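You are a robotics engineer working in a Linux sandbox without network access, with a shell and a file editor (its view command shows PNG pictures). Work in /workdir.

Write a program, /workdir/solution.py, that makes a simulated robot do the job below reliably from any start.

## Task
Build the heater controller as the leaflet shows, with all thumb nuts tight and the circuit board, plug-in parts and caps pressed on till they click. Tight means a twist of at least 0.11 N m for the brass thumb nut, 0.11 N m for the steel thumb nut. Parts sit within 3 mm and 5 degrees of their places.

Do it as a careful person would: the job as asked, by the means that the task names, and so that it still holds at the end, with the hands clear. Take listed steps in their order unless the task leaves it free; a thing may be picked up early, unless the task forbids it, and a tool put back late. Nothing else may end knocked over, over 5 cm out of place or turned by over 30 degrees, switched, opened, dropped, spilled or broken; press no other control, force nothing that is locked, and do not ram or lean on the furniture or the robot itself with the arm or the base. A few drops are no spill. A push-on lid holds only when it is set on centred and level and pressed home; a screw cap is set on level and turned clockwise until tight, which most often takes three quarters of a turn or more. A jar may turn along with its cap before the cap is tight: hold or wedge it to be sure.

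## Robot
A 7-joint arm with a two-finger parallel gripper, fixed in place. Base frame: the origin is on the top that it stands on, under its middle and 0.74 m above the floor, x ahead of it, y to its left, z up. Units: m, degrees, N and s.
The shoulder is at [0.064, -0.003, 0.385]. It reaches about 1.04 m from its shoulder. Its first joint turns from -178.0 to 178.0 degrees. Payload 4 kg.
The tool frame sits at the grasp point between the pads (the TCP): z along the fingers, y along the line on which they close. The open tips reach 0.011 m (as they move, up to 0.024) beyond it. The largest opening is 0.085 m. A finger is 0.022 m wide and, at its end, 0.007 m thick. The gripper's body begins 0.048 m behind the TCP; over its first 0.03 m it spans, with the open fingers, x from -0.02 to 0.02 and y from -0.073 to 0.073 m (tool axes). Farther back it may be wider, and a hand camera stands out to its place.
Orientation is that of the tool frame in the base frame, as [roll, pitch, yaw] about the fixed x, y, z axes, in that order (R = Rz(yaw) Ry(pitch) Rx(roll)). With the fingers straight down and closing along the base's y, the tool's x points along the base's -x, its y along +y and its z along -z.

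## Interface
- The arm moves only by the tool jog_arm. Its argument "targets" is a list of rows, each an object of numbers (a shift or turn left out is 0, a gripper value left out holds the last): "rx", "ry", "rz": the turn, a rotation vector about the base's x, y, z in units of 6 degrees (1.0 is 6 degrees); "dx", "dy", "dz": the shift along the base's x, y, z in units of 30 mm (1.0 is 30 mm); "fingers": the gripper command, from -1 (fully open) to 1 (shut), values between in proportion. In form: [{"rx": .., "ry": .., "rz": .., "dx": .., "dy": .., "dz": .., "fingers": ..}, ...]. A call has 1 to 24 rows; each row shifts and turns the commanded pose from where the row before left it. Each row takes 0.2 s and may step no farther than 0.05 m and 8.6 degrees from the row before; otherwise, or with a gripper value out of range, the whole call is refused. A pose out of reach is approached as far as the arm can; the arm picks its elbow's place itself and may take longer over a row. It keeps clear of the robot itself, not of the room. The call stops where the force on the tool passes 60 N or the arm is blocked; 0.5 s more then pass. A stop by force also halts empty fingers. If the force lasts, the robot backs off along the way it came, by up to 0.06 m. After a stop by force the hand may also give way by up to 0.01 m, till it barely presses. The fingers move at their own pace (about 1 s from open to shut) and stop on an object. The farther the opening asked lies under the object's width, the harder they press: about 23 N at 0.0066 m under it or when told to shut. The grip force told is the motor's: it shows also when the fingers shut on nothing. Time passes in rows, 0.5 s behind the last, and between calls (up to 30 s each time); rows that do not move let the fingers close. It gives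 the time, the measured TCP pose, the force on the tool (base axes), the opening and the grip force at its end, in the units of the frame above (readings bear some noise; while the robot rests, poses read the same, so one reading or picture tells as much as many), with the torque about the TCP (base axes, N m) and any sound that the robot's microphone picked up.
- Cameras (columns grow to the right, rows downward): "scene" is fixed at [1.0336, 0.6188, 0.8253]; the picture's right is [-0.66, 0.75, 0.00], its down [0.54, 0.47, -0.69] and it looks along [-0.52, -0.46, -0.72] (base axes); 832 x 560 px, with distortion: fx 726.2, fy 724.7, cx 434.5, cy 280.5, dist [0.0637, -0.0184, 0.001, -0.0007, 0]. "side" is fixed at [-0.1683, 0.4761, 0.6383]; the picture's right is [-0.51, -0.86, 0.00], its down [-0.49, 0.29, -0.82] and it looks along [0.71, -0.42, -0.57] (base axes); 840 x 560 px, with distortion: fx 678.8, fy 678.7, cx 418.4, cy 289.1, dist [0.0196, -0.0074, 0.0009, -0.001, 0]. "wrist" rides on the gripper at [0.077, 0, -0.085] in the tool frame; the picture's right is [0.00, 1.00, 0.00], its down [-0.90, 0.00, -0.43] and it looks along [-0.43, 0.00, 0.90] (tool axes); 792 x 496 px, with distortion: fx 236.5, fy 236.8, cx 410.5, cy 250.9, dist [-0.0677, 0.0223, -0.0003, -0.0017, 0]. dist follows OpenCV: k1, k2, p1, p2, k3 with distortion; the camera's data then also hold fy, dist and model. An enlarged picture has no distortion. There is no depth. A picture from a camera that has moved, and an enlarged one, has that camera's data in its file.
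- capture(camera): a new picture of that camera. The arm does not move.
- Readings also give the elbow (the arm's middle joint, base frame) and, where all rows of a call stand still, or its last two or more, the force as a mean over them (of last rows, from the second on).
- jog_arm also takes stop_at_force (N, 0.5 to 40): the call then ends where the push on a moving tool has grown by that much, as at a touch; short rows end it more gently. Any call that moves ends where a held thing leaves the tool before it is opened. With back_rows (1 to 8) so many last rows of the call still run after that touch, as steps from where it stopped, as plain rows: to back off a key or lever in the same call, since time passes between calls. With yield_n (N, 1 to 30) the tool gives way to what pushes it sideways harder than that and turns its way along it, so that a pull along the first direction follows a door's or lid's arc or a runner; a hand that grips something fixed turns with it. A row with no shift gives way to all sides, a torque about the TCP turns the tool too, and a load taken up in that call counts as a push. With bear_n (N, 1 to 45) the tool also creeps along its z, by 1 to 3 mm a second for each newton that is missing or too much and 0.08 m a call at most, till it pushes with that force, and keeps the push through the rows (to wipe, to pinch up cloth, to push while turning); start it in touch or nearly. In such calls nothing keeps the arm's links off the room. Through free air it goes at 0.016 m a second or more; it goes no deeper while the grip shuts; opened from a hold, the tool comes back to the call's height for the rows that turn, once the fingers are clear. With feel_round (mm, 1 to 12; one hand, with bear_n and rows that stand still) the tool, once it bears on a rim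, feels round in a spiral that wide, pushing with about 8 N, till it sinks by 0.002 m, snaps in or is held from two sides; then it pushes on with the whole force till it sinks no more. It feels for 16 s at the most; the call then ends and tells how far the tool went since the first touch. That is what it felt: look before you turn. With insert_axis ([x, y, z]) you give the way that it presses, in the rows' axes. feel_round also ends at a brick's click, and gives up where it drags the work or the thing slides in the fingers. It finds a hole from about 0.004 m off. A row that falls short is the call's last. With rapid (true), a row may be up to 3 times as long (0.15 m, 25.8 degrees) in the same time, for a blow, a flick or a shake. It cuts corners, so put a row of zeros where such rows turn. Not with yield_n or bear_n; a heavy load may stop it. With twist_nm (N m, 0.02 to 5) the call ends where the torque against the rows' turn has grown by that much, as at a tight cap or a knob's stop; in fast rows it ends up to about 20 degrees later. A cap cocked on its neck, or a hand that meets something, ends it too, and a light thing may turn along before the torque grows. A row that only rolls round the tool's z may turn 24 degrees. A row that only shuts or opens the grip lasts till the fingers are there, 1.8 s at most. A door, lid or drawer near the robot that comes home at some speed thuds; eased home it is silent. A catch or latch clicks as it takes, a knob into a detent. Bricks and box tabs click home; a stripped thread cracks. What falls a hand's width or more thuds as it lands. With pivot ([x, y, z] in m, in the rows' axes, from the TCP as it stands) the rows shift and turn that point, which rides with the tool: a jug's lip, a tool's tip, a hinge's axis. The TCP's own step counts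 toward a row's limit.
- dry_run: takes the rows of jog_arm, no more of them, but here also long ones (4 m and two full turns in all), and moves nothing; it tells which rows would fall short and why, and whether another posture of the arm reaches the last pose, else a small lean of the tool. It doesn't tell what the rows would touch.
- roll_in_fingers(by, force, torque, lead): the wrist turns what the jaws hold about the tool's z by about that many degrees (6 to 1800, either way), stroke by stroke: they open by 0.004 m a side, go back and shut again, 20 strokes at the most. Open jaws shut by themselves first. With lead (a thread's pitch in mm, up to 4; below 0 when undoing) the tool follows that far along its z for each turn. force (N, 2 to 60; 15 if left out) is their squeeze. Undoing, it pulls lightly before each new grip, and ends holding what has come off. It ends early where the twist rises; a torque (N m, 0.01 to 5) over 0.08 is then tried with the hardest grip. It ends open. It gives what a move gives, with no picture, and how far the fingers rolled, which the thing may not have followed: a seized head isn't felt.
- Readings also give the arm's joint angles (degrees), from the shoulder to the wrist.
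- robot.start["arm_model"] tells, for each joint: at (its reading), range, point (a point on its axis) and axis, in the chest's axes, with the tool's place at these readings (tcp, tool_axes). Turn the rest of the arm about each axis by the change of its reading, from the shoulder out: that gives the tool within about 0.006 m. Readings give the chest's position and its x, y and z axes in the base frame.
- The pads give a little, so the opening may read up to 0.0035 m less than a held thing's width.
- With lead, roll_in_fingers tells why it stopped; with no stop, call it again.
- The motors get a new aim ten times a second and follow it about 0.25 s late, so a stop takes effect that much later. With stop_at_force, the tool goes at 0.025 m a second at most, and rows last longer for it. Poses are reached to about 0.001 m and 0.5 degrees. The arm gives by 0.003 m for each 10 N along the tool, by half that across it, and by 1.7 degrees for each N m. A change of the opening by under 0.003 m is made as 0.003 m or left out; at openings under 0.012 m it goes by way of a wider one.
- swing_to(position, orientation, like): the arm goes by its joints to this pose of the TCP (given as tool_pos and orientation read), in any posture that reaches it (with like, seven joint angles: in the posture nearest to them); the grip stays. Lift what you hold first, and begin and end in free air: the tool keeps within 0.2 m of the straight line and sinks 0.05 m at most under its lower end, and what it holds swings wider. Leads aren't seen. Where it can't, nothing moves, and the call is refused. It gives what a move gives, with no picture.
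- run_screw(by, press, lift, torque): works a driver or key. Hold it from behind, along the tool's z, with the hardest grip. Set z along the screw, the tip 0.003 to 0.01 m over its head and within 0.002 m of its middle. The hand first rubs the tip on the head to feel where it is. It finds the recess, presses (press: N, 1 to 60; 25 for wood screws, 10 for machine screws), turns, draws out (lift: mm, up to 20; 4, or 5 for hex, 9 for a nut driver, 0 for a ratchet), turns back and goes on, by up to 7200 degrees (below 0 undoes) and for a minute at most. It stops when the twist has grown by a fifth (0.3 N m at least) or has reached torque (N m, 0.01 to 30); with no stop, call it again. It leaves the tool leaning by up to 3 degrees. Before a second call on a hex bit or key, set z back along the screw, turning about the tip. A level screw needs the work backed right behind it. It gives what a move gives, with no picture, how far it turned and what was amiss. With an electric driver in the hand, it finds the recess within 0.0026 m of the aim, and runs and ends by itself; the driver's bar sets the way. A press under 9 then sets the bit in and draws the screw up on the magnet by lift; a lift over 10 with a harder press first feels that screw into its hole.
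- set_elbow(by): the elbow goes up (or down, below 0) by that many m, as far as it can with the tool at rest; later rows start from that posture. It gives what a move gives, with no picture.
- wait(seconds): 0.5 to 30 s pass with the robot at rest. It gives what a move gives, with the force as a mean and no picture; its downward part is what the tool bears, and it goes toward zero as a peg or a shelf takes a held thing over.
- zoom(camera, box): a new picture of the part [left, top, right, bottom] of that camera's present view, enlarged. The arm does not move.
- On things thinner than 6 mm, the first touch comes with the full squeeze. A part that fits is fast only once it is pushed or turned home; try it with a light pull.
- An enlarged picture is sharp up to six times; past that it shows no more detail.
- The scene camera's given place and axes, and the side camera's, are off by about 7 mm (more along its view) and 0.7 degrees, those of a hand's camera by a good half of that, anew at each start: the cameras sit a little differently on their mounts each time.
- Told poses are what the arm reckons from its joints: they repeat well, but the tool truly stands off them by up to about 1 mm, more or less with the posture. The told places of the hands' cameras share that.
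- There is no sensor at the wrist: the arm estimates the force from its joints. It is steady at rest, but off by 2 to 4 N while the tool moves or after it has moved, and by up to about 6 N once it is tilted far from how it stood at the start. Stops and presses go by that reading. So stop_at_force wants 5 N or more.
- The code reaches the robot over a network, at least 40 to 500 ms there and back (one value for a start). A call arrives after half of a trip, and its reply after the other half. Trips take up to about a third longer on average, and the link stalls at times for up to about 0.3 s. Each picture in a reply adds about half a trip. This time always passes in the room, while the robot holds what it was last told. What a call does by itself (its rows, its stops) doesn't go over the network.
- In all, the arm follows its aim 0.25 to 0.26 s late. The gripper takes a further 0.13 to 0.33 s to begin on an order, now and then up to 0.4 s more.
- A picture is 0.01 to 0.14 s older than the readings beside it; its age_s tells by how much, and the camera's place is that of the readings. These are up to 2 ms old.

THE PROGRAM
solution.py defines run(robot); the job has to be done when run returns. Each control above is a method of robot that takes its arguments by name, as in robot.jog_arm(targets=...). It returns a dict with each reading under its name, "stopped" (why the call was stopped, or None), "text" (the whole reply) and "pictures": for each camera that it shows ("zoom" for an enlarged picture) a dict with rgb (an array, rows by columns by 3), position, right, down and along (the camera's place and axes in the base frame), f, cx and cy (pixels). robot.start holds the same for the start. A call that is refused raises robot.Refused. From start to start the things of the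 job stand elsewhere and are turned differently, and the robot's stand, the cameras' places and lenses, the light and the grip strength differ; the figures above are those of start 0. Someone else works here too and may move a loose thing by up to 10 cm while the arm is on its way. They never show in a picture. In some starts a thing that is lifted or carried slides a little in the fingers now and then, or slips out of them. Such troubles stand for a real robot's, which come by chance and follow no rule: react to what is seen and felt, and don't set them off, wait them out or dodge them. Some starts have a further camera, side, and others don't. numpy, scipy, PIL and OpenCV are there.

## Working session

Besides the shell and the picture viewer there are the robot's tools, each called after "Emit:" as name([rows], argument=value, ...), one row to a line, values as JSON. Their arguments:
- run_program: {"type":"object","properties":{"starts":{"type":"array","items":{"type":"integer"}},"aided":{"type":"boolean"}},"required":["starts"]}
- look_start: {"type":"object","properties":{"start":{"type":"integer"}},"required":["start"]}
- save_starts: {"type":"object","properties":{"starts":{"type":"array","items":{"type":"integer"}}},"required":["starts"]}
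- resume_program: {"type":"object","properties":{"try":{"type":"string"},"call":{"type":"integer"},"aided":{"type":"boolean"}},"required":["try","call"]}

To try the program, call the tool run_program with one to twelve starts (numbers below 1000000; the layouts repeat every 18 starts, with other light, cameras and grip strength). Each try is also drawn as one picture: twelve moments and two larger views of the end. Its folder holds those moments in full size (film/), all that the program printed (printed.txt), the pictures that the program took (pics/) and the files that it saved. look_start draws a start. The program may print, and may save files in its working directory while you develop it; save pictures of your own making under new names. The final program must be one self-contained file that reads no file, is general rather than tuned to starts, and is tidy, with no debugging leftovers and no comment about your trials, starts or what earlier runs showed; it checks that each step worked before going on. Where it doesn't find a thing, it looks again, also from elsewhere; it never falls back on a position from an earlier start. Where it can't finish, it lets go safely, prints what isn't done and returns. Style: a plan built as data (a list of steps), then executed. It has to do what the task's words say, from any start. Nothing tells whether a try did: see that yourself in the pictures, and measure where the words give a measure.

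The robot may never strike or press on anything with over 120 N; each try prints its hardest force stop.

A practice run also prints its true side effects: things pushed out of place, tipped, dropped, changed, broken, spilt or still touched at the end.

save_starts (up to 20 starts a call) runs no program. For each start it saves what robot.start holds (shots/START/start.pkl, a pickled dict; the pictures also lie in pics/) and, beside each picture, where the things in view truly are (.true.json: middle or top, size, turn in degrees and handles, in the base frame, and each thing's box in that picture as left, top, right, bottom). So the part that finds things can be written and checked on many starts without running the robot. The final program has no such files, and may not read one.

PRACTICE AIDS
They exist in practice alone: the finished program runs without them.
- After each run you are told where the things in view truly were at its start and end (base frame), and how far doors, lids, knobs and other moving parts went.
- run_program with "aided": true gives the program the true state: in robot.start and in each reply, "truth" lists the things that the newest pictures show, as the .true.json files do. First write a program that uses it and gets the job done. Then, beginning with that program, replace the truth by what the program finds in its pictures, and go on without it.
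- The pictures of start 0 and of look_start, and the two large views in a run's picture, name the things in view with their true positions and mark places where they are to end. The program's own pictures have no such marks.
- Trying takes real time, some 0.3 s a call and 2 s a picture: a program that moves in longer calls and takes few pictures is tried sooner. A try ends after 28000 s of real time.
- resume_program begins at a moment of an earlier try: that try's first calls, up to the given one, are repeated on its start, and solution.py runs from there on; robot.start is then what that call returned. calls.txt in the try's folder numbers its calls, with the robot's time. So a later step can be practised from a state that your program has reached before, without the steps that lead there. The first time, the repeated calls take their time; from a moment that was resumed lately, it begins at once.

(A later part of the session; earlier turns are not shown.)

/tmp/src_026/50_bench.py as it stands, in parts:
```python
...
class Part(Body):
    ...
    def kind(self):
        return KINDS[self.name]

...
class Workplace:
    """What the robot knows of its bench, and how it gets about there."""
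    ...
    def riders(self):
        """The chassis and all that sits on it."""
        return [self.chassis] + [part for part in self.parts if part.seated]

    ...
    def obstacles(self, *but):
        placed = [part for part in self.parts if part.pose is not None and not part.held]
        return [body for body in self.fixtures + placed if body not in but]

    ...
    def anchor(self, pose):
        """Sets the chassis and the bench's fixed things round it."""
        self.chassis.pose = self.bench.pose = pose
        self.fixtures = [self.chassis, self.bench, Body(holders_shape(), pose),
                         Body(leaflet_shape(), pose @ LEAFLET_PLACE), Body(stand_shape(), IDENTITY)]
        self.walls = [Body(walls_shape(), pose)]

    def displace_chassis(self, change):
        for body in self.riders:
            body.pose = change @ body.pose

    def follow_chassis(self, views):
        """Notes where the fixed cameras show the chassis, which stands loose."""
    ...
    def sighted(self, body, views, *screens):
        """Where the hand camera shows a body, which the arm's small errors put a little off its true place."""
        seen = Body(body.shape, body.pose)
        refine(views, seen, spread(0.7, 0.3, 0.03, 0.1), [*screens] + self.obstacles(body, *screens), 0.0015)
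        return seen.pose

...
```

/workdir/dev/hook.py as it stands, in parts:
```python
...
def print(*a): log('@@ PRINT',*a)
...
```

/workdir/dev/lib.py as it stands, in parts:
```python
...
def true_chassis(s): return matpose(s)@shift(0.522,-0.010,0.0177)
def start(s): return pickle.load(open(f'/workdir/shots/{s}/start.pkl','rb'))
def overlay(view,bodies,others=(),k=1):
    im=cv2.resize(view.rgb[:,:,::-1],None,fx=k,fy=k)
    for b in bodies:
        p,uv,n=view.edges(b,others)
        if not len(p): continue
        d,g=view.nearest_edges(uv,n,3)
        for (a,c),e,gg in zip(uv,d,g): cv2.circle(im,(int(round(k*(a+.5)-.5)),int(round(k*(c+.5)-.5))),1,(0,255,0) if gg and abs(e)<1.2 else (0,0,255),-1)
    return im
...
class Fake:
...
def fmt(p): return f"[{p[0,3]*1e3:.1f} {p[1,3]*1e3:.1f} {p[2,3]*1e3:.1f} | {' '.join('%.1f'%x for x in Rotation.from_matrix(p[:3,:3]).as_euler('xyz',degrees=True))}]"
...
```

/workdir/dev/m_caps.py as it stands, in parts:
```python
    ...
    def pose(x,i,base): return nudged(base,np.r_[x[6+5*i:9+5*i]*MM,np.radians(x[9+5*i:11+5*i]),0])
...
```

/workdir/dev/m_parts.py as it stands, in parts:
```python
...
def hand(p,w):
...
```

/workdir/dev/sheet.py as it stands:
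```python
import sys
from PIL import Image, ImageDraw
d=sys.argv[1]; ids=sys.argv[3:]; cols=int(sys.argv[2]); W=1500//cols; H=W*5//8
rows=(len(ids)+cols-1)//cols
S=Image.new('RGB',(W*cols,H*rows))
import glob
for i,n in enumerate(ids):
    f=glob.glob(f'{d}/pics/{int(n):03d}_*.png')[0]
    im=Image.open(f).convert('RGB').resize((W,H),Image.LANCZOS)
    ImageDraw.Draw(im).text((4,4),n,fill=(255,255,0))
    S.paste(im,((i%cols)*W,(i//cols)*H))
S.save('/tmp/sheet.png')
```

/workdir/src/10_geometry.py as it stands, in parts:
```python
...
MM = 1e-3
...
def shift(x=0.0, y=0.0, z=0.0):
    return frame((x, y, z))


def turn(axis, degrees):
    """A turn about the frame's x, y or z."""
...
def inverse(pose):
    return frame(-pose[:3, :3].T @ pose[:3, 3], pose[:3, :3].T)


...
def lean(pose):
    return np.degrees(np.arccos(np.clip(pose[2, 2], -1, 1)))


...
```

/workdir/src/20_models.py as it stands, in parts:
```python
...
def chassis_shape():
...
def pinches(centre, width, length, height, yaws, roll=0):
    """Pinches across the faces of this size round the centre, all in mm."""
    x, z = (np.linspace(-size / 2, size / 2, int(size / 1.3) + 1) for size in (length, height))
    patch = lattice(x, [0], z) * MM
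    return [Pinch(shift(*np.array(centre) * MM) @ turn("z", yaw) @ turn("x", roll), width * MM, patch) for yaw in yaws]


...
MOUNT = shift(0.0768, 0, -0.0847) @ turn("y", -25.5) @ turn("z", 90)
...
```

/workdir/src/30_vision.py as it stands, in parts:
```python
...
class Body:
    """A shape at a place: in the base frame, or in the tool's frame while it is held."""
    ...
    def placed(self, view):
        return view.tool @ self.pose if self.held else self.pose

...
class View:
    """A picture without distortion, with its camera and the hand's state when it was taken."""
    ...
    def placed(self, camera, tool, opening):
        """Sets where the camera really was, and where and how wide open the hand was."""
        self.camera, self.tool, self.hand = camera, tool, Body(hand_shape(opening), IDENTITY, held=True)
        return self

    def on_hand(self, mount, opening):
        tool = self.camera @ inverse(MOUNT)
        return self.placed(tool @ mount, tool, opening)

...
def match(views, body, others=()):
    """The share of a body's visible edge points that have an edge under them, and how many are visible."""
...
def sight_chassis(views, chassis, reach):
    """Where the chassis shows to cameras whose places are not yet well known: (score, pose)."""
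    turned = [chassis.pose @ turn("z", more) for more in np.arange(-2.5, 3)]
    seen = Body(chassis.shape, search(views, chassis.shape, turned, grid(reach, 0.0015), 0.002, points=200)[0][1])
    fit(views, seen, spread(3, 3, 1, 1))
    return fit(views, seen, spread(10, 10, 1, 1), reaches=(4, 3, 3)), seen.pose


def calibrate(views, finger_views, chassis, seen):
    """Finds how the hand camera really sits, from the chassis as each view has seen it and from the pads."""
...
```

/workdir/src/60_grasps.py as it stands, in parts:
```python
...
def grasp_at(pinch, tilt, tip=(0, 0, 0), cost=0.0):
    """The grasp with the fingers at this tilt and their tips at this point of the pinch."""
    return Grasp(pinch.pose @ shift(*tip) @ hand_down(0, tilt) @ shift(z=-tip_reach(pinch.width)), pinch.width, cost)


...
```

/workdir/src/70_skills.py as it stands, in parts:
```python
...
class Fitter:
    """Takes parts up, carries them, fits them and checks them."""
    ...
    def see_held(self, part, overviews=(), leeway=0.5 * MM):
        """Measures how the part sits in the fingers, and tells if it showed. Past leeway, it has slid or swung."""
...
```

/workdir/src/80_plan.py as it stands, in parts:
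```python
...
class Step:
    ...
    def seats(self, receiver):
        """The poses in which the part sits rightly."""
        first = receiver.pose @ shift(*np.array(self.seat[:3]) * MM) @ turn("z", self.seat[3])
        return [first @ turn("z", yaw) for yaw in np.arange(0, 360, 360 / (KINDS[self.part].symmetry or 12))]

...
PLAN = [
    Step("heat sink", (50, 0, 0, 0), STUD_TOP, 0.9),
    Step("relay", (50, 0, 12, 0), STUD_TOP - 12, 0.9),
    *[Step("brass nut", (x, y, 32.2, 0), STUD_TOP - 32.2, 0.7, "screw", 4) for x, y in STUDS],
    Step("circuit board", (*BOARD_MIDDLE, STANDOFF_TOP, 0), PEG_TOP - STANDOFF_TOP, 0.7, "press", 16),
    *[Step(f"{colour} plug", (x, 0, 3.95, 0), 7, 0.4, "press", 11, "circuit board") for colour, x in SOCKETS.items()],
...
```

```bash
cd /workdir; cat runs/026_start104/pics/849_zoom.json; echo; ls runs/026_start104/pics | grep png | sort -n | head -32 | tr '\n' ' '; head -40 runs/026_start104/calls.txt | tr '\n' ';'; cat src/60_grasps.py
```

```text
{"position": [0.5519, -0.2168, 0.2145], "right": [0.967, 0.2549, 0.0018], "down": [0.2295, -0.8735, 0.4294], "along": [0.111, -0.4149, -0.9031], "f": 801.7, "cx": 407.1, "cy": 164.5, "age_s": 0.023}
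000_scene.png 000_side.png 000_wrist.png 002_zoom.png 003_zoom.png 007_zoom.png 008_zoom.png 009_zoom.png 011_zoom.png 012_zoom.png 013_zoom.png 016_zoom.png 017_zoom.png 018_zoom.png 021_zoom.png 022_zoom.png 023_zoom.png 026_zoom.png 027_zoom.png 028_zoom.png 029_zoom.png 033_zoom.png 036_zoom.png 038_zoom.png 040_zoom.png 043_zoom.png 045_zoom.png 047_zoom.png 050_zoom.png 055_zoom.png 059_zoom.png 063_zoom.png 1 2.1 s jog_arm;2 2.2 s zoom;3 2.6 s zoom;4 3.8 s jog_arm;5 17.5 s swing_to;6 17.7 s zoom;7 18.0 s zoom;8 18.3 s zoom;9 21.4 s swing_to;10 21.6 s zoom;11 21.9 s zoom;12 22.2 s zoom;13 30.4 s swing_to;14 30.6 s zoom;15 30.9 s zoom;16 31.2 s zoom;17 37.6 s swing_to;18 37.8 s zoom;19 38.1 s zoom;20 38.5 s zoom;21 46.9 s swing_to;22 47.1 s zoom;23 47.4 s zoom;24 47.7 s zoom;25 48.0 s zoom;26 54.1 s jog_arm;27 56.8 s swing_to;28 57.0 s zoom;29 59.3 s swing_to;30 59.5 s zoom;31 62.2 s swing_to;32 62.5 s zoom;33 64.1 s swing_to;34 64.3 s zoom;35 65.9 s swing_to;36 66.1 s zoom;37 67.8 s swing_to;38 68.1 s zoom;39 70.8 s swing_to;40 71.0 s zoom;

# --------------------------------------------------------------------------------- choosing a grasp

APPROACH = 0.045
SPARE = 0.7 * MM            # the least gap that is planned between the hand and other things
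STEEP = -0.45               # the fingers' z in the base frame at which they slant too much to take a part


@dataclass(eq=False)
class Grasp:
    """Where the tool is in a part's frame while it holds the part."""
    pose: np.ndarray
    width: float
    cost: float = 0.0

    @property
    def tilt(self):
        """The angle between the fingers and the part's axis."""
        return 180 - lean(self.pose)

    @property
    def is_square(self):
        """Whether the fingers close along one of the part's axes."""
        return np.abs(self.pose[:3, 1]).max() > 0.995


@dataclass(eq=False)
class Access:
    """How the hand gets at a part in a grasp."""
    cost: float
    place: np.ndarray = None        # the part's pose
    angles: np.ndarray = None       # the joints before the hand goes in
    opening: float = OPEN


def grasp_at(pinch, tilt, tip=(0, 0, 0), cost=0.0):
    """The grasp with the fingers at this tilt and their tips at this point of the pinch."""
    return Grasp(pinch.pose @ shift(*tip) @ hand_down(0, tilt) @ shift(z=-tip_reach(pinch.width)), pinch.width, cost)


@cache
def variants(pinch, tilt):
    """The grasps of a pinch at one tilt, deeper and shallower and to either side, the firmest first."""
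    facing, (length, _, height) = hand_down(0, tilt)[:3, :3], np.ceil(pinch.patch.max(0) / MM / 2) * 2 + 6
    tips = lattice(np.arange(-length, length + 1, 2), [0], np.arange(-height, height + 1, 1.5)) * MM
    x, _, z = np.moveaxis((pinch.patch - tips[:, None]) @ facing, 2, 0)
    covered = ((np.abs(x) < 0.0105) & (z < -0.5 * MM) & (z > -0.03)).sum(1)
    costs = 30 * (1 - covered / covered.max()) + 0.7 * np.abs(tips @ facing[:, 0]) / MM
    useful = (covered > 0.25 * covered.max()) & (z.max(1) > -0.006)
    if pinch.bumps is not None:
        x, _, z = np.moveaxis((pinch.bumps - tips[:, None]) @ facing, 2, 0)
        useful &= ~((np.abs(x) < 0.013) & (z < 0.002) & (z > -0.04)).any(1)
    return [grasp_at(pinch, tilt, tips[k], costs[k]) for k in np.argsort(costs) if useful[k]]


class Planner:
    """Chooses grasps, and places to set parts down, that the arm can reach without touching anything."""

    def __init__(self, place):
        self.place, self.arm, self.reached = place, place.arm, {}

    def surroundings(self, part, wariness=0.0):
        """What the hand must keep clear of. To get at a panel's thin edges its tips may brush the bench."""
        bench = self.place.bench
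        sunk = Body(bench.shape, shift(z=-0.0025 * part.kind.is_panel - wariness) @ bench.pose)
        return self.place.obstacles(part, bench) + [sunk]

    def reluctance(self, tool):
        """A cost for bringing the hand much as it was brought in vain before."""
        return 25 * sum(np.linalg.norm(tool[:3, 3] - other[:3, 3]) < 0.01 and abs(tool[:3, 1] @ other[:3, 1]) > 0.9
                        for other in self.place.misses)

    @staticmethod
    def slant(tool):
        return 60 * abs(tool[2, 1]) + 0.008 * (180 - lean(tool)) ** 2

    def reach(self, tool):
        """What it costs the arm to go in to this pose and then up from it, and the posture to do it in."""
        place, key = self.place, np.round(tool * 300).astype(int).tobytes()
        if key not in self.reached:
            way = [tool @ shift(z=-APPROACH), tool, shift(z=0.05) @ tool, shift(z=0.09) @ tool]
            strain, angles = self.arm.posture(way) if tool[2, 2] < 0.1 else (np.inf, None)
            if angles is not None and clearance(self.arm.forearm_balls(angles), place.fixtures + place.walls) < 0.015:
                strain = np.inf
            self.reached[key] = 0.4 * strain + self.slant(tool), angles
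        return self.reached[key]

    @staticmethod
    def grazes(grasp, pose, obstacles):
        """A quick test of whether the finger tips would touch something."""
        aside = grasp.width / 2 + 0.004
        tips = lattice((-0.01, 0.01), (-aside, aside), [tip_reach(grasp.width) - MM], [MM])
        return clearance(moved(pose @ grasp.pose, tips), obstacles, MM) < SPARE

    def room(self, grasp, pose, obstacles, spare):
        """What it costs to fit the hand in at a part in this pose, and how wide to open the fingers there."""
        tool = pose @ grasp.pose
        shut = moved(tool, hand_balls(grasp.width))
        least = clearance(shut, obstacles, 0.004)
        if least <= spare:
            return np.inf, OPEN
        ample = min(least - 0.15 * MM, max(spare, SPARE) + 0.8 * MM)
        for margin, penalty, needed in ((0.012, 0, ample), (0.007, 3, ample), (0.004, 8, spare)):
            opening = np.clip(grasp.width + margin, 0.0125, OPEN)
            balls = hand_balls(opening)
            swept = [moved(tool @ shift(z=-back), balls) for back in (0, 0.015, 0.03, APPROACH)]
            gap = clearance(np.vstack(swept + [shut + (0, 0, up, 0) for up in (0.02, 0.045)]), obstacles, least)
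            if gap > min(needed, ample):
                return penalty + 3 * (4 - gap / MM) + 6 * max(1.5 - gap / MM, 0), opening
        return np.inf, OPEN

    def best_grasp(self, part, pose, allowed, targets):
        """The best grasp of the part at this pose that also suits one of the poses that targets gives for it.

        allowed gives a cost for a grasp. After failures there, the hand keeps farther from the things round it.
        Gives (cost, grasp, access at the pose).
        """
        wariness = self.place.failures(Body(part.shape, pose)) % 3 * MM
        best, ways, here = (np.inf, None, None), [], self.surroundings(part, wariness)
        for pinch, tilt in itertools.product(part.kind.pinches, range(-180, 180, 5)):
            plain = grasp_at(pinch, tilt)
            if abs(tilt) <= pinch.most_tilt and (pose @ plain.pose)[2, 2] < STEEP:
                ways.append((allowed(plain) + self.slant(pose @ plain.pose), plain, pinch, tilt))
        for least, plain, pinch, tilt in sorted(ways, key=lambda way: way[0]):
            tool = pose @ plain.pose
            strain = self.reach(tool)[0] + self.reluctance(tool) if least < best[0] else np.inf
            for grasp in variants(pinch, tilt) if strain < np.inf else ():
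                cost = allowed(grasp) + grasp.cost + strain
                ends = targets(grasp) if cost < best[0] and not self.grazes(grasp, pose, here) else []
                if not ends or cost + ends[0][0] + self.slant(ends[0][1] @ grasp.pose) >= best[0]:
                    continue
                tight, opening = self.room(grasp, pose, here, SPARE + wariness)
                if cost + tight < best[0]:
                    cost += tight + self.best_access(part, grasp, ends, best[0] - cost - tight, plain).cost
                    if cost < best[0] and self.reach(pose @ grasp.pose)[0] < np.inf:
                        best = cost, grasp, Access(cost, pose, self.reach(pose @ grasp.pose)[1], opening)
        return best

    def best_access(self, part, grasp, targets, limit=np.inf, like=None):
        """The best of these poses, each with a cost, at which to set down a part that is held in this grasp."""
        best = Access(np.inf)
        for extra, pose in targets:
            tool, extra = pose @ (like or grasp).pose, extra + self.reluctance(pose @ grasp.pose)
            strain, angles = self.reach(tool) if extra < min(limit, best.cost) else (np.inf, None)
            if extra + strain < min(limit, best.cost):
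                tight, opening = self.room(grasp, pose, self.surroundings(part), -SPARE if part.held else SPARE)
                best = min(best, Access(extra + strain + tight, pose, angles, opening), key=lambda access: access.cost)
        return best

    def free_spots(self, part):
        """Places on the mat that are clear all round and in easy reach, the best first. Panels lie lengthwise."""
        place, others = self.place, self.place.obstacles(part, self.place.bench)
        end, radius, brink = (part.shape.half[0], 0.025, 0.35) if part.kind.is_panel else (0, part.shape.radius, 0.32)
        xs, ys = np.arange(end - brink, brink - end + MM, 0.015), np.arange(-0.1, 0.156, 0.015)
        spots = apply(place.bench.pose, lattice(xs, ys, [(MAT_TOP + 7) * MM]))
        along = np.outer(np.linspace(-end, end, 7), place.bench.pose[:3, 0])
        free = np.min([gaps(spots + step, others) for step in along], 0) - radius
        tall = gaps(spots + 0.04 * UP, [body for body in others if body.shape.half[2] > 0.02])
        span = np.linalg.norm(spots[:, :2] - self.arm.shoulder[:2], axis=1)
        merit = np.minimum(free, 0.035) + 0.3 * np.minimum(tall, 0.11) - 0.5 * np.maximum(abs(span - 0.5) - 0.13, 0)
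        return spots[np.argsort(-merit + (free < 0.003))] - 7 * MM * UP

    def rest_at(self, part, grasp, spot, up, yaws):
        """Poses in which to let go of the part at the spot, with this direction of it up, each with a cost."""
        x = np.eye(3)[0] if up[2] or part.kind.is_panel else UP
        rest, lowest = frame(rotation=np.array([x, np.cross(up, x), up])), part.shape.lowest(up)
        fingers = moved(rest @ grasp.pose, hand_balls(grasp.width))
        drop = max(0.0, 1.5 * MM + lowest - np.min(fingers[:, 2] - fingers[:, 3]))
        if drop > ((0.2 if part.kind.symmetry and up[2] == 1 else 5) + 2 * part.held) * MM:
            return []
        rest = shift(*-apply(rest, part.shape.middle)[:2], drop - lowest) @ rest
        return [(extra + 3 * drop / MM, shift(*spot) @ turn("z", yaw) @ rest) for extra, yaw in yaws]

    def upright_at(self, part, grasp, spot):
        yaws = self.place.outward(spot) - heading(grasp.pose)
        return self.rest_at(part, grasp, spot, UP, zip(0.5 * np.arange(len(yaws)), yaws))

    def lying_at(self, part, grasp, spot, yaws):
        up = -grasp.pose[:3, 2] * (1, 1, 0)
        if np.linalg.norm(up) < (0.35 if part.held else 0.55) or not part.kind.is_small:
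            return []
        up = unit(up * (np.abs(up) == np.abs(up).max()) if part.kind.symmetry else up)
        return self.rest_at(part, grasp, spot, up, yaws)

    def open_sides(self, part, spot):
        """Directions from which the hand can come slanting at the spot, each with a cost."""
        sides = []
        for yaw in range(0, 360, 30):
            tool = shift(*spot + 0.012 * UP) @ hand_down(yaw + 180, 45) @ shift(z=-0.022)
            if clearance(moved(tool, hand_balls(0.03)), self.place.obstacles(part, self.place.bench)) > 0.01:
                sides.append((self.reach(tool)[0], yaw))
        return sorted(side for side in sides if side[0] < np.inf)

    def on_end(self, part, seating):
        """Poses of a panel that stands on its end in an empty foot, each with the cost of seating it from there."""
        poses, loose = [], [other for other in self.place.parts if other in self.place.obstacles(part)]
        for feet in self.place.empty_feet(part):
            for x in np.unique(feet.shape.solids[:, 0]):
                stood = feet.pose @ shift(x, 0, part.shape.half[0]) @ turn("y", 90) @ shift(*-part.shape.middle)
                if gaps(apply(stood, part.shape.edges[:, :3]), loose).min() > 0.003:
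                    costs = [min(self.best_grasp(part, stood @ flip, *seating)[0], 200) for flip in FLIPS]
                    known = part.oriented and part.kind.mark
                    poses += [(cost if known else np.mean(costs), stood @ flip) for cost, flip in zip(costs, FLIPS)]
        return sorted(poses, key=lambda each: each[0])

    def flat_at(self, part, grasp, spots):
        up, yaw = -grasp.pose[:3, 2] * (0, 1, 1), heading(self.place.bench.pose)
        return [each for rank, spot in enumerate(spots) if abs(up[1]) > 0.5
                for each in self.rest_at(part, grasp, spot, unit(up), [(rank, yaw), (rank, yaw + 180)])]

    def aims(self, part, step, receiver):
        """What may be done with the part, the most useful first: seat it, stand it up somewhere, lay it in the open.

        Each aim is a cost for a way to hold the part and a function that gives poses to let go of it in.
        """
        seats = [(0.0, seat) for seat in step.seats(receiver)]
        seating = (lambda grasp: 0.3 * grasp.tilt if step.suits(grasp) else np.inf, lambda grasp: seats)
        spot, *other_spots = self.free_spots(part)
        if part.kind.is_panel:
            stands = cache(lambda: self.on_end(part, seating))
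            return [seating if part.oriented else (lambda grasp: np.inf, None),
                    (lambda grasp: 0 if grasp.is_square else np.inf, lambda grasp: stands()),
                    (lambda grasp: 0, lambda grasp: self.flat_at(part, grasp, [spot, *other_spots[1:30:3]]))]
        sides = self.open_sides(part, spot)
        return [seating, (lambda grasp: 0.1 * grasp.tilt, lambda grasp: self.upright_at(part, grasp, spot)),
                (lambda grasp: 0, lambda grasp: self.lying_at(part, grasp, spot, sides))]

    def choose(self, part, aims):
        """The best grasp for the first of the aims that has one: (grasp, access), or None."""
        for aim in aims:
            _, grasp, access = min((self.best_grasp(part, pose, *aim) for pose in part.guises), key=lambda way: way[0])
            if grasp:
                return grasp, access
        return None

    def pulls(self, part):
        """The shifts along the bench that are free for a part, each with how much more open they leave it."""
        def openness(pull):
            return np.sqrt(np.clip(gaps(rim + pull, place.obstacles(part, place.bench)) / 0.025, 0, 1)).mean()

        place, found = self.place, []
        rim = apply(part.pose, part.shape.edges[::3, :3]) + 0.002 * UP
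        least, before = min(gaps(rim, place.obstacles(part)).min(), 0) - MM, openness(0)
        for yaw in range(0, 360, 15):
            for length in np.arange(0.005, 0.08, 0.005):
                pull = length * turn("z", yaw)[:3, 0]
                if gaps(rim + pull, place.obstacles(part)).min() < least or place.to_brink(part.middle + pull) < 0.008:
                    break
                found.append((openness(pull) - before - length, pull))
        return sorted(found, key=lambda each: -each[0])

    def way_out(self, part, least_gain):
        """How to drag a hemmed-in part with the shut fingers: (the tool on its top, the joints, the pull), or None."""
        others, column = self.surroundings(part), part.middle + np.arange(0.03, -0.005, -0.5 * MM)[:, None] * UP
        top = column[np.argmax(gaps(column, [part]) < 0)]
        pulls = [pull for gain, pull in self.pulls(part) if gain > least_gain]
        for pull, tilt, yaw in itertools.product(pulls[:30], (0, 20, -20), self.place.outward(top)):
            tool = shift(*top) @ hand_down(yaw, tilt) @ shift(z=-tip_reach(0) - 0.011 * np.sin(np.radians(abs(tilt))))
            swept = [moved(shift(*step) @ tool, hand_balls(0)) for step in (0.03 * UP, 0 * UP, pull / 2, pull)]
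            if clearance(np.vstack(swept), others) > SPARE and self.reach(tool)[0] < np.inf:
                return tool, self.reach(tool)[1], pull
        return None
```

```bash
cd /workdir; export OMP_NUM_THREADS=1 OPENBLAS_NUM_THREADS=1; cat > dev/r104.py <<'E'
exec(open('/workdir/dev/lib.py').read())
D='/workdir/runs/026_start104/pics/'
def pic(n,d=None):
    f=glob.glob(f'{d or D}{n:03d}_*.png')[0]; p=json.load(open(f[:-3]+'json')); p['rgb']=cv2.imread(f)[:,:,::-1]; return p
def wv(n,w,mount,d=None): return View(pic(n,d)).on_hand(mount,w)
E
cat > /tmp/a.py <<'E'
exec(open('/workdir/dev/r104.py').read())
views=[wv(n,0.06,MOUNT) for n in (7,11,16,21,26)]; pads=[wv(29,0.06,MOUNT)]
ch=Body(chassis_shape(),true_chassis(14))
mount=calibrate(views,pads,ch,[sight_chassis([v],ch,0.021)[1] for v in views])
print(fmt(ch.pose),fmt(true_chassis(14)),match(views,ch),fmt(mount))
outs={}
for name,ids in (('scene',(2,8,12,17,22,27)),('side',(3,9,13,18,23,28))):
    vs=[View(pic(n)) for n in ids]; cam=vs[0].camera
    tools=[views[0].tool]+[v.tool for v in views]
    vs=[v.placed(cam,t,0.06) for v,t in zip(vs,tools)]
    s,p=sight_chassis(vs,ch,0.04); outs[name]=ch.pose@inverse(p)@cam; print(name,s)
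pickle.dump((ch.pose,mount,outs),open('/tmp/cal104.pkl','wb'))
for n in (845,849,854,859,864,869,877,913,916,921):
    v=wv(n,0.0165,mount); print(n,fmt(inverse(ch.pose)@v.tool))
E
python3 /tmp/a.py
```

```text
[468.0 -269.9 17.1 | 0.0 -0.0 -45.1] [468.5 -270.0 17.7 | 0.0 0.0 -45.0] (np.float64(0.8457917529655432), 5303) [77.1 2.5 -80.5 | -25.7 -0.0 90.0]
scene 0.871259906194404
side 0.8000994530084535
845 [-129.0 30.8 114.5 | -179.4 0.4 -17.2]
849 [88.1 58.5 112.6 | 179.9 -0.1 149.8]
854 [88.8 58.1 93.4 | 179.8 -0.5 149.8]
859 [91.7 58.1 91.9 | -180.0 1.0 150.3]
864 [92.0 58.0 92.2 | 179.9 1.6 149.8]
869 [92.3 58.0 91.8 | 179.6 1.7 149.9]
877 [87.2 58.9 124.2 | 179.3 -1.5 19.3]
913 [113.5 65.0 114.4 | 179.8 -0.9 14.7]
916 [88.7 58.5 113.3 | 179.9 -1.2 -0.0]
921 [88.8 58.3 94.0 | 179.9 -1.2 -0.0]
```

```bash
cd /workdir; export OMP_NUM_THREADS=1 OPENBLAS_NUM_THREADS=1; cat >> dev/r104.py <<'E'
chp,mount,outs=pickle.load(open('/tmp/cal104.pkl','rb'))
st=start(14)
w=Workplace(Fake({**st,'pictures':{n:dict(q,rgb=q['rgb'].shape) for n,q in st['pictures'].items()}}),[s.part for s in PLAN]); w.anchor(chp); w.hand.mount=mount; w.hand.outlooks=outs
for s,p in zip(PLAN[:14],w.parts):
    rc=next((o for o in w.parts if o.name==s.onto),w.chassis); p.pose=s.seats(rc)[0]; p.seated=True
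F=Fitter(w); nut=w.parts[14]; step=PLAN[14]
E
cat > /tmp/a.py <<'E'
exec(open('/workdir/dev/r104.py').read())
W=0.0165; w.hand.reply=dict(w.hand.reply,width=W)
g=grasp_at(nut.kind.pinches[0],0,(0,0,-0.004)); F.grasp=g; nut.pose=inverse(g.pose); nut.held=True
print(fmt(nut.pose))
def held(n,ov=(),**k):
    v=wv(n,W,mount); w.hand.tool=v.tool; w.hand.look=lambda *a: v
    r=F.see_held(nut,ov,**k); print(n,r,'%.2f'%nut.score,fmt(nut.pose),' in chassis',fmt(inverse(chp)@v.tool@nut.pose)); return v
held(845,leeway=1.3*MM)
views=[]
for n in (849,854,859,864,869):
    views.append(wv(n,W,mount)); t=views[-1].tool
    ov=[View(pic(n+1+k)).placed(outs[c],t,W) for k,c in enumerate(('scene','side'))]
    if n==849: w.follow_chassis(ov); print('chassis',fmt(inverse(chp)@w.chassis.pose))
    seen=w.sighted(w.chassis,views,nut); print('  seat',fmt(inverse(chp)@seen@shift(.089,.059,.0529)), [tuple(np.round(match([v],Body(w.chassis.shape,seen),w.obstacles(w.chassis)+[nut]),2)) for v in views])
    for v in ov: v.camera=seen@inverse(w.chassis.pose)@v.camera
    v=held(n+3,ov)
    cv2.imwrite(f'/tmp/o{n}.png',np.hstack([overlay(views[-1],[Body(w.chassis.shape,seen)],w.obstacles(w.chassis)+[nut]),overlay(v,[nut])]))
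cv2.imwrite('/tmp/sheet.png',np.vstack([cv2.imread(f'/tmp/o{n}.png') for n in (849,854,869)]))
E
python3 /tmp/a.py
```

```text
[0.0 -0.0 27.2 | -180.0 0.0 0.0]
845 True 0.74 [-1.6 -0.1 30.4 | 179.9 -0.5 -0.0]  in chassis [-130.6 31.7 84.2 | 0.5 0.9 -17.2]
chassis [0.3 -0.3 -0.0 | -0.0 0.0 -0.0]
  seat [90.0 58.2 53.0 | -0.0 0.0 -0.0] [(np.float64(0.61), np.float64(76.0))]
852 True 0.63 [-0.5 -0.0 28.8 | 179.9 0.1 -0.0]  in chassis [88.4 58.4 83.9 | -0.1 -0.2 149.8]
  seat [90.2 58.2 53.0 | -0.0 0.0 -0.0] [(np.float64(0.64), np.float64(76.0)), (np.float64(0.75), np.float64(44.0))]
857 True 0.62 [-0.5 0.0 28.8 | 180.0 0.0 -0.0]  in chassis [89.2 58.1 64.8 | -0.2 -0.6 149.8]
  seat [89.0 58.9 52.9 | -0.0 0.0 0.0] [(np.float64(0.69), np.float64(78.0)), (np.float64(0.75), np.float64(52.0)), (np.float64(0.62), np.float64(61.0))]
862 True 0.66 [-0.6 -0.0 28.9 | 179.9 -0.8 -0.0]  in chassis [92.8 57.6 63.1 | -0.1 1.8 150.3]
  seat [89.1 58.9 52.9 | -0.0 -0.0 0.0] [(np.float64(0.69), np.float64(78.0)), (np.float64(0.75), np.float64(52.0)), (np.float64(0.61), np.float64(62.0)), (np.float64(0.57), np.float64(64.0))]
867 True 0.58 [-0.5 0.0 29.0 | 179.9 -0.6 -0.0]  in chassis [93.3 57.5 63.3 | -0.2 2.2 149.8]
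  seat [89.1 58.9 52.9 | 0.0 -0.0 0.0] [(np.float64(0.69), np.float64(78.0)), (np.float64(0.77), np.float64(52.0)), (np.float64(0.59), np.float64(61.0)), (np.float64(0.57), np.float64(64.0)), (np.float64(0.56), np.float64(65.0))]
872 True 0.70 [-0.5 -0.0 29.0 | 179.8 0.2 -0.0]  in chassis [93.6 57.3 62.9 | -0.5 1.5 149.9]
```

View /tmp/sheet.png

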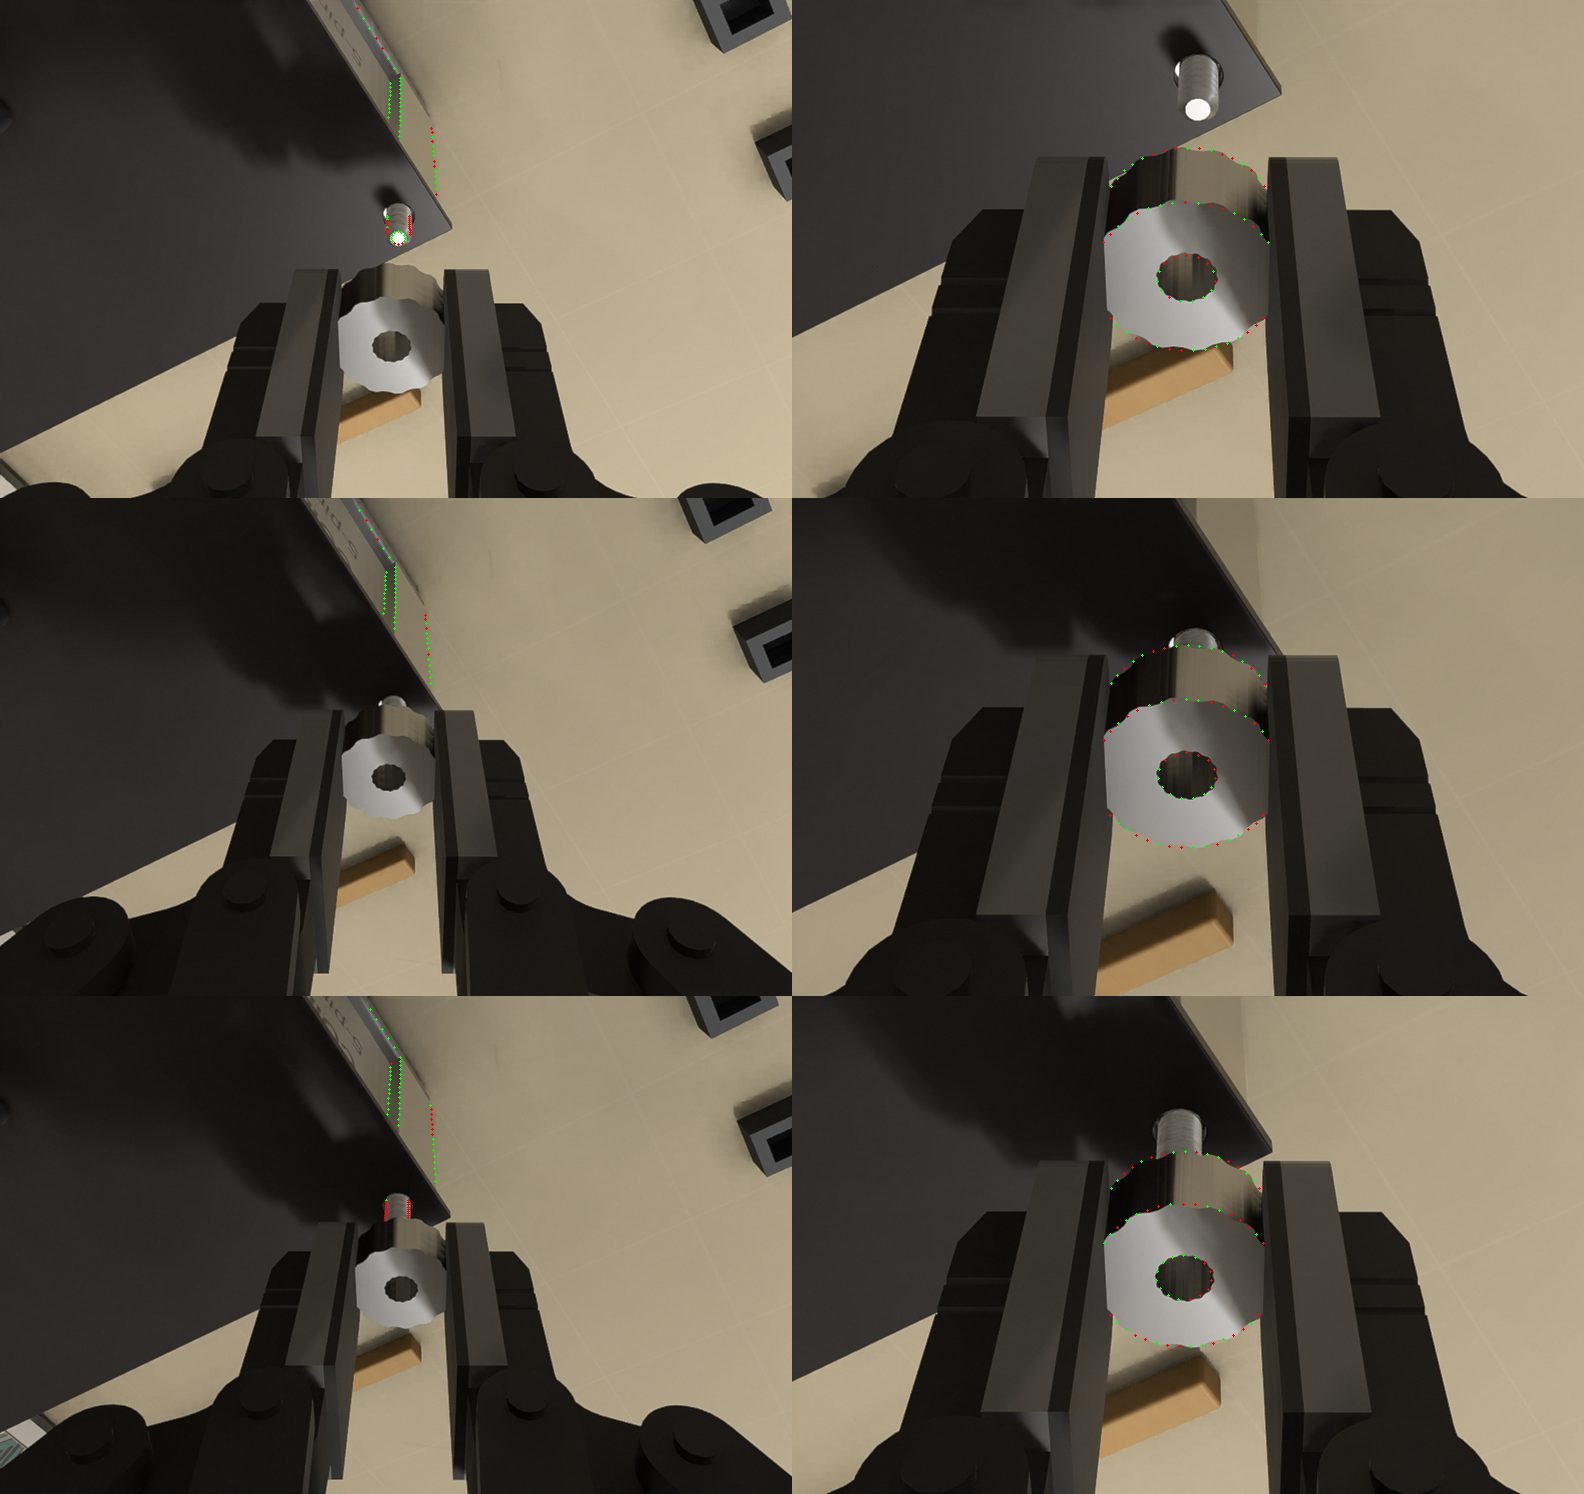

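```bash
cd /workdir; export OMP_NUM_THREADS=1 OPENBLAS_NUM_THREADS=1; cat > /tmp/a.py <<'E'
exec(open('/workdir/dev/r104.py').read())
rng=np.random.default_rng(int(sys.argv[1]))
P={n:pic(n) for n in (845,*[a+k for a in (849,854,859) for k in range(4)])}
poses0=[b.pose for b in w.riders]
for trial in range(12):
    for b,p in zip(w.riders,poses0): b.pose=p
    w.displace_chassis(shift(*rng.normal(0,0.0003,2)))
    for b in w.riders[1:]: b.pose=shift(*rng.normal(0,0.0003,3))@b.pose
    W=rng.uniform(0.0155,0.0175); w.hand.reply=dict(w.hand.reply,width=W)
    g=grasp_at(nut.kind.pinches[0],0,(0,0,-0.004)); F.grasp=g; nut.pose=shift(rng.normal(0,0.0007),0,rng.normal(0.0288,0.0007))@turn('x',180); nut.held=True
    def held(n,ov=(),**k):
        v=View(P[n]).on_hand(mount,W); w.hand.tool=v.tool; w.hand.look=lambda *a: v
        r=F.see_held(nut,ov,**k); return v
    held(845,leeway=1.3*MM); out=fmt(nut.pose)
    views=[]
    for n in (849,854,859):
        views.append(View(P[n]).on_hand(mount,W)); t=views[-1].tool
        ov=[View(P[n+1+k]).placed(outs[c],t,W) for k,c in enumerate(('scene','side'))]
        if n==849: w.follow_chassis(ov)
        seen=w.sighted(w.chassis,views,nut)
        for v in ov: v.camera=seen@inverse(w.chassis.pose)@v.camera
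        v=held(n+3,ov)
        s=(inverse(chp)@seen@shift(.089,.059,.0529))[:3,3]*1e3
        out+=f' | seat {s[0]:.1f} {s[1]:.1f} nut {nut.pose[0,3]*1e3:.1f} {nut.pose[2,3]*1e3:.1f} t{lean(nut.pose@turn("x",180)):.1f} s{nut.score:.2f}'
    print(out,flush=True)
E
python3 /tmp/a.py 1 > /tmp/o1.txt & python3 /tmp/a.py 2 > /tmp/o2.txt; wait; cat /tmp/o1.txt /tmp/o2.txt
```

```text
[-0.5 -0.1 28.9 | 179.9 -0.3 -0.0] | seat 90.0 58.3 nut -0.7 29.0 t0.2 s0.64 | seat 90.2 58.2 nut -0.6 29.0 t0.1 s0.58 | seat 89.0 58.9 nut -0.7 29.1 t0.9 s0.66
[-0.3 -0.0 28.7 | 179.9 -0.1 -0.0] | seat 90.0 58.2 nut -0.5 28.8 t0.1 s0.63 | seat 90.2 58.2 nut -0.5 28.8 t0.0 s0.60 | seat 89.0 58.9 nut -0.6 28.9 t0.8 s0.65
[0.0 0.0 28.3 | 180.0 -0.0 0.0] | seat 90.0 58.3 nut -0.2 28.4 t0.1 s0.62 | seat 90.2 58.2 nut 0.0 28.2 t0.2 s0.65 | seat 89.0 58.9 nut -0.3 28.7 t0.6 s0.64
[-0.6 -0.1 29.0 | 179.9 -0.3 -0.0] | seat 90.0 58.2 nut -0.8 29.1 t0.3 s0.63 | seat 90.2 58.2 nut -0.7 29.1 t0.1 s0.60 | seat 89.0 58.9 nut -0.7 29.1 t0.8 s0.67
[-0.8 -0.1 29.2 | 179.9 -0.7 -0.0] | seat 90.0 58.2 nut -0.9 29.2 t0.5 s0.60 | seat 90.2 58.2 nut -0.8 29.3 t0.2 s0.60 | seat 89.0 58.9 nut -0.7 29.2 t0.8 s0.67
[-0.2 0.0 28.6 | 180.0 0.1 -0.0] | seat 90.0 58.2 nut -0.4 28.7 t0.1 s0.64 | seat 90.0 58.2 nut -0.4 28.8 t0.1 s0.66 | seat 89.0 58.9 nut -0.5 28.9 t0.8 s0.67
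[-0.2 0.0 28.6 | 179.9 -0.0 -0.0] | seat 90.0 58.2 nut -0.4 28.7 t0.2 s0.64 | seat 90.2 58.2 nut -0.3 28.6 t0.2 s0.60 | seat 89.0 58.9 nut -0.5 28.8 t0.8 s0.65
[-1.0 -0.1 29.6 | 179.9 -0.4 -0.0] | seat 90.0 58.2 nut -1.0 29.4 t0.5 s0.59 | seat 90.0 58.2 nut -1.0 29.4 t0.4 s0.64 | seat 89.0 58.9 nut -0.8 29.3 t0.8 s0.68
[-0.3 -0.0 28.7 | 179.9 -0.1 -0.0] | seat 90.0 58.3 nut -0.5 28.8 t0.1 s0.63 | seat 90.1 58.2 nut -0.5 28.9 t0.1 s0.64 | seat 89.0 58.9 nut -0.6 29.0 t0.8 s0.65
[-0.6 -0.1 29.0 | 179.9 -0.3 -0.0] | seat 90.0 58.2 nut -0.8 29.1 t0.3 s0.62 | seat 90.2 58.2 nut -0.7 29.1 t0.1 s0.60 | seat 89.0 58.9 nut -0.5 29.2 t0.3 s0.72
[-0.9 -0.1 29.4 | 179.9 -0.6 -0.0] | seat 90.0 58.2 nut -1.0 29.3 t0.5 s0.59 | seat 90.1 58.2 nut -0.9 29.4 t0.3 s0.62 | seat 89.0 58.9 nut -0.8 29.3 t0.8 s0.67
[-0.9 -0.1 29.4 | 179.9 -0.4 -0.0] | seat 90.0 58.2 nut -0.6 29.1 t0.6 s0.66 | seat 90.1 58.2 nut -0.8 29.2 t0.1 s0.64 | seat 89.0 58.9 nut -0.8 29.5 t0.3 s0.73
[-1.0 -0.1 29.5 | 179.9 -1.0 0.0] | seat 90.0 58.2 nut -1.0 29.3 t0.6 s0.61 | seat 90.0 58.2 nut -0.9 29.4 t0.4 s0.64 | seat 89.0 58.9 nut -0.8 29.3 t0.8 s0.68
[-0.0 0.0 28.4 | 180.0 -0.0 -0.0] | seat 90.0 58.2 nut -0.2 28.4 t0.1 s0.65 | seat 90.2 58.2 nut -0.1 28.4 t0.0 s0.65 | seat 89.0 58.9 nut -0.4 28.7 t0.7 s0.64
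[-0.1 0.1 28.4 | 180.0 -0.1 -0.0] | seat 90.0 58.3 nut -0.3 28.6 t0.1 s0.61 | seat 90.0 58.3 nut -0.4 28.7 t0.2 s0.66 | seat 89.0 58.9 nut -0.5 28.9 t0.8 s0.64
[-0.3 -0.0 28.7 | 179.9 -0.0 -0.0] | seat 90.0 58.2 nut -0.5 28.8 t0.1 s0.61 | seat 90.2 58.2 nut -0.5 28.8 t0.1 s0.60 | seat 89.0 58.9 nut -0.5 28.9 t0.8 s0.65
[-0.2 -0.0 28.6 | 179.9 0.1 -0.0] | seat 90.0 58.2 nut -0.4 28.7 t0.1 s0.65 | seat 90.2 58.2 nut -0.2 28.6 t0.1 s0.60 | seat 89.0 58.9 nut -0.4 28.8 t0.7 s0.66
[-0.9 -0.1 29.4 | 179.9 -0.6 -0.0] | seat 90.0 58.2 nut -1.0 29.3 t0.5 s0.61 | seat 90.1 58.2 nut -0.9 29.3 t0.2 s0.61 | seat 89.0 58.9 nut -0.8 29.2 t0.8 s0.69
[-0.6 -0.1 29.0 | 179.9 -0.3 -0.0] | seat 90.0 58.2 nut -0.8 29.1 t0.3 s0.63 | seat 90.0 58.2 nut -0.8 29.2 t0.2 s0.67 | seat 89.0 58.9 nut -0.8 29.5 t0.4 s0.74
[-0.6 -0.1 29.0 | 179.9 -0.3 -0.0] | seat 90.0 58.2 nut -0.8 29.1 t0.2 s0.63 | seat 90.2 58.2 nut -0.7 29.1 t0.1 s0.60 | seat 89.0 58.9 nut -0.7 29.1 t0.8 s0.66
[-0.1 0.0 28.4 | 180.0 -0.0 0.0] | seat 90.0 58.2 nut -0.2 28.5 t0.0 s0.63 | seat 89.9 58.3 nut -0.3 28.7 t0.1 s0.68 | seat 89.0 58.9 nut -0.5 28.8 t0.7 s0.67
[0.1 0.1 28.1 | -180.0 -0.0 0.0] | seat 90.0 58.2 nut 0.0 28.2 t0.1 s0.64 | seat 90.2 58.2 nut 0.1 28.2 t0.1 s0.63 | seat 89.0 58.9 nut -0.6 29.0 t1.1 s0.65
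[0.1 0.0 28.2 | -180.0 0.0 -0.0] | seat 90.0 58.2 nut -0.1 28.3 t0.0 s0.63 | seat 90.2 58.1 nut 0.0 28.2 t0.1 s0.64 | seat 89.0 58.9 nut -0.2 28.6 t0.4 s0.61
[-1.4 -0.1 30.1 | 179.9 -0.6 -0.0] | seat 90.0 58.2 nut -1.3 29.6 t0.8 s0.56 | seat 90.0 58.2 nut -1.0 29.5 t0.4 s0.64 | seat 89.0 58.9 nut -0.9 29.4 t0.8 s0.69
```

```bash
cd /workdir; for n in 840 845 852 857 862 867 872 913 919 924 849 854 859 864 869; do python3 -c "
import json;p=json.load(open('runs/026_start104/pics/$n'+'_zoom.json'));print($n,p['f'],p['cx'],p['cy'],p['position'],p['along'])"; done; python3 dev/sheet.py runs/026_start104 2 855 856 860 861
```

```text
840 1407.6 422.4 206.1 [0.4334, -0.2255, 0.1689] [-0.1962, 0.3909, -0.8993]
845 1232.5 416.3 -0.6 [0.434, -0.2257, 0.2157] [-0.1958, 0.3909, -0.8994]
852 1244.9 419.1 -5.5 [0.5519, -0.2167, 0.2147] [0.1108, -0.4147, -0.9032]
857 1244.9 419.1 -5.5 [0.5523, -0.2184, 0.1961] [0.1105, -0.4077, -0.9064]
862 1211.6 418.5 6.2 [0.5534, -0.2184, 0.1924] [0.1177, -0.4307, -0.8947]
867 1203.8 415.9 5.2 [0.5538, -0.2177, 0.1919] [0.1182, -0.4399, -0.8902]
872 1203.8 415.9 7.8 [0.5533, -0.2179, 0.1913] [0.1224, -0.4407, -0.8893]
913 1245.6 424.6 7.7 [0.6593, -0.3422, 0.2175] [-0.3602, 0.2072, -0.9095]
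919 1245.6 424.6 5.1 [0.625, -0.3444, 0.2168] [-0.2911, 0.2907, -0.9115]
924 1247.9 422.0 4.7 [0.6249, -0.3445, 0.1973] [-0.2914, 0.2907, -0.9114]
849 801.7 407.1 164.5 [0.5519, -0.2168, 0.2145] [0.111, -0.4149, -0.9031]
854 702.1 402.2 120.4 [0.5522, -0.2183, 0.1959] [0.1104, -0.4076, -0.9065]
859 688.4 409.8 131.8 [0.5533, -0.2183, 0.1924] [0.1171, -0.4302, -0.8951]
864 688.6 412.8 134.9 [0.5537, -0.2176, 0.1919] [0.1178, -0.4396, -0.8904]
869 685.9 414.3 136.7 [0.5534, -0.2178, 0.1913] [0.1226, -0.4404, -0.8894]
```

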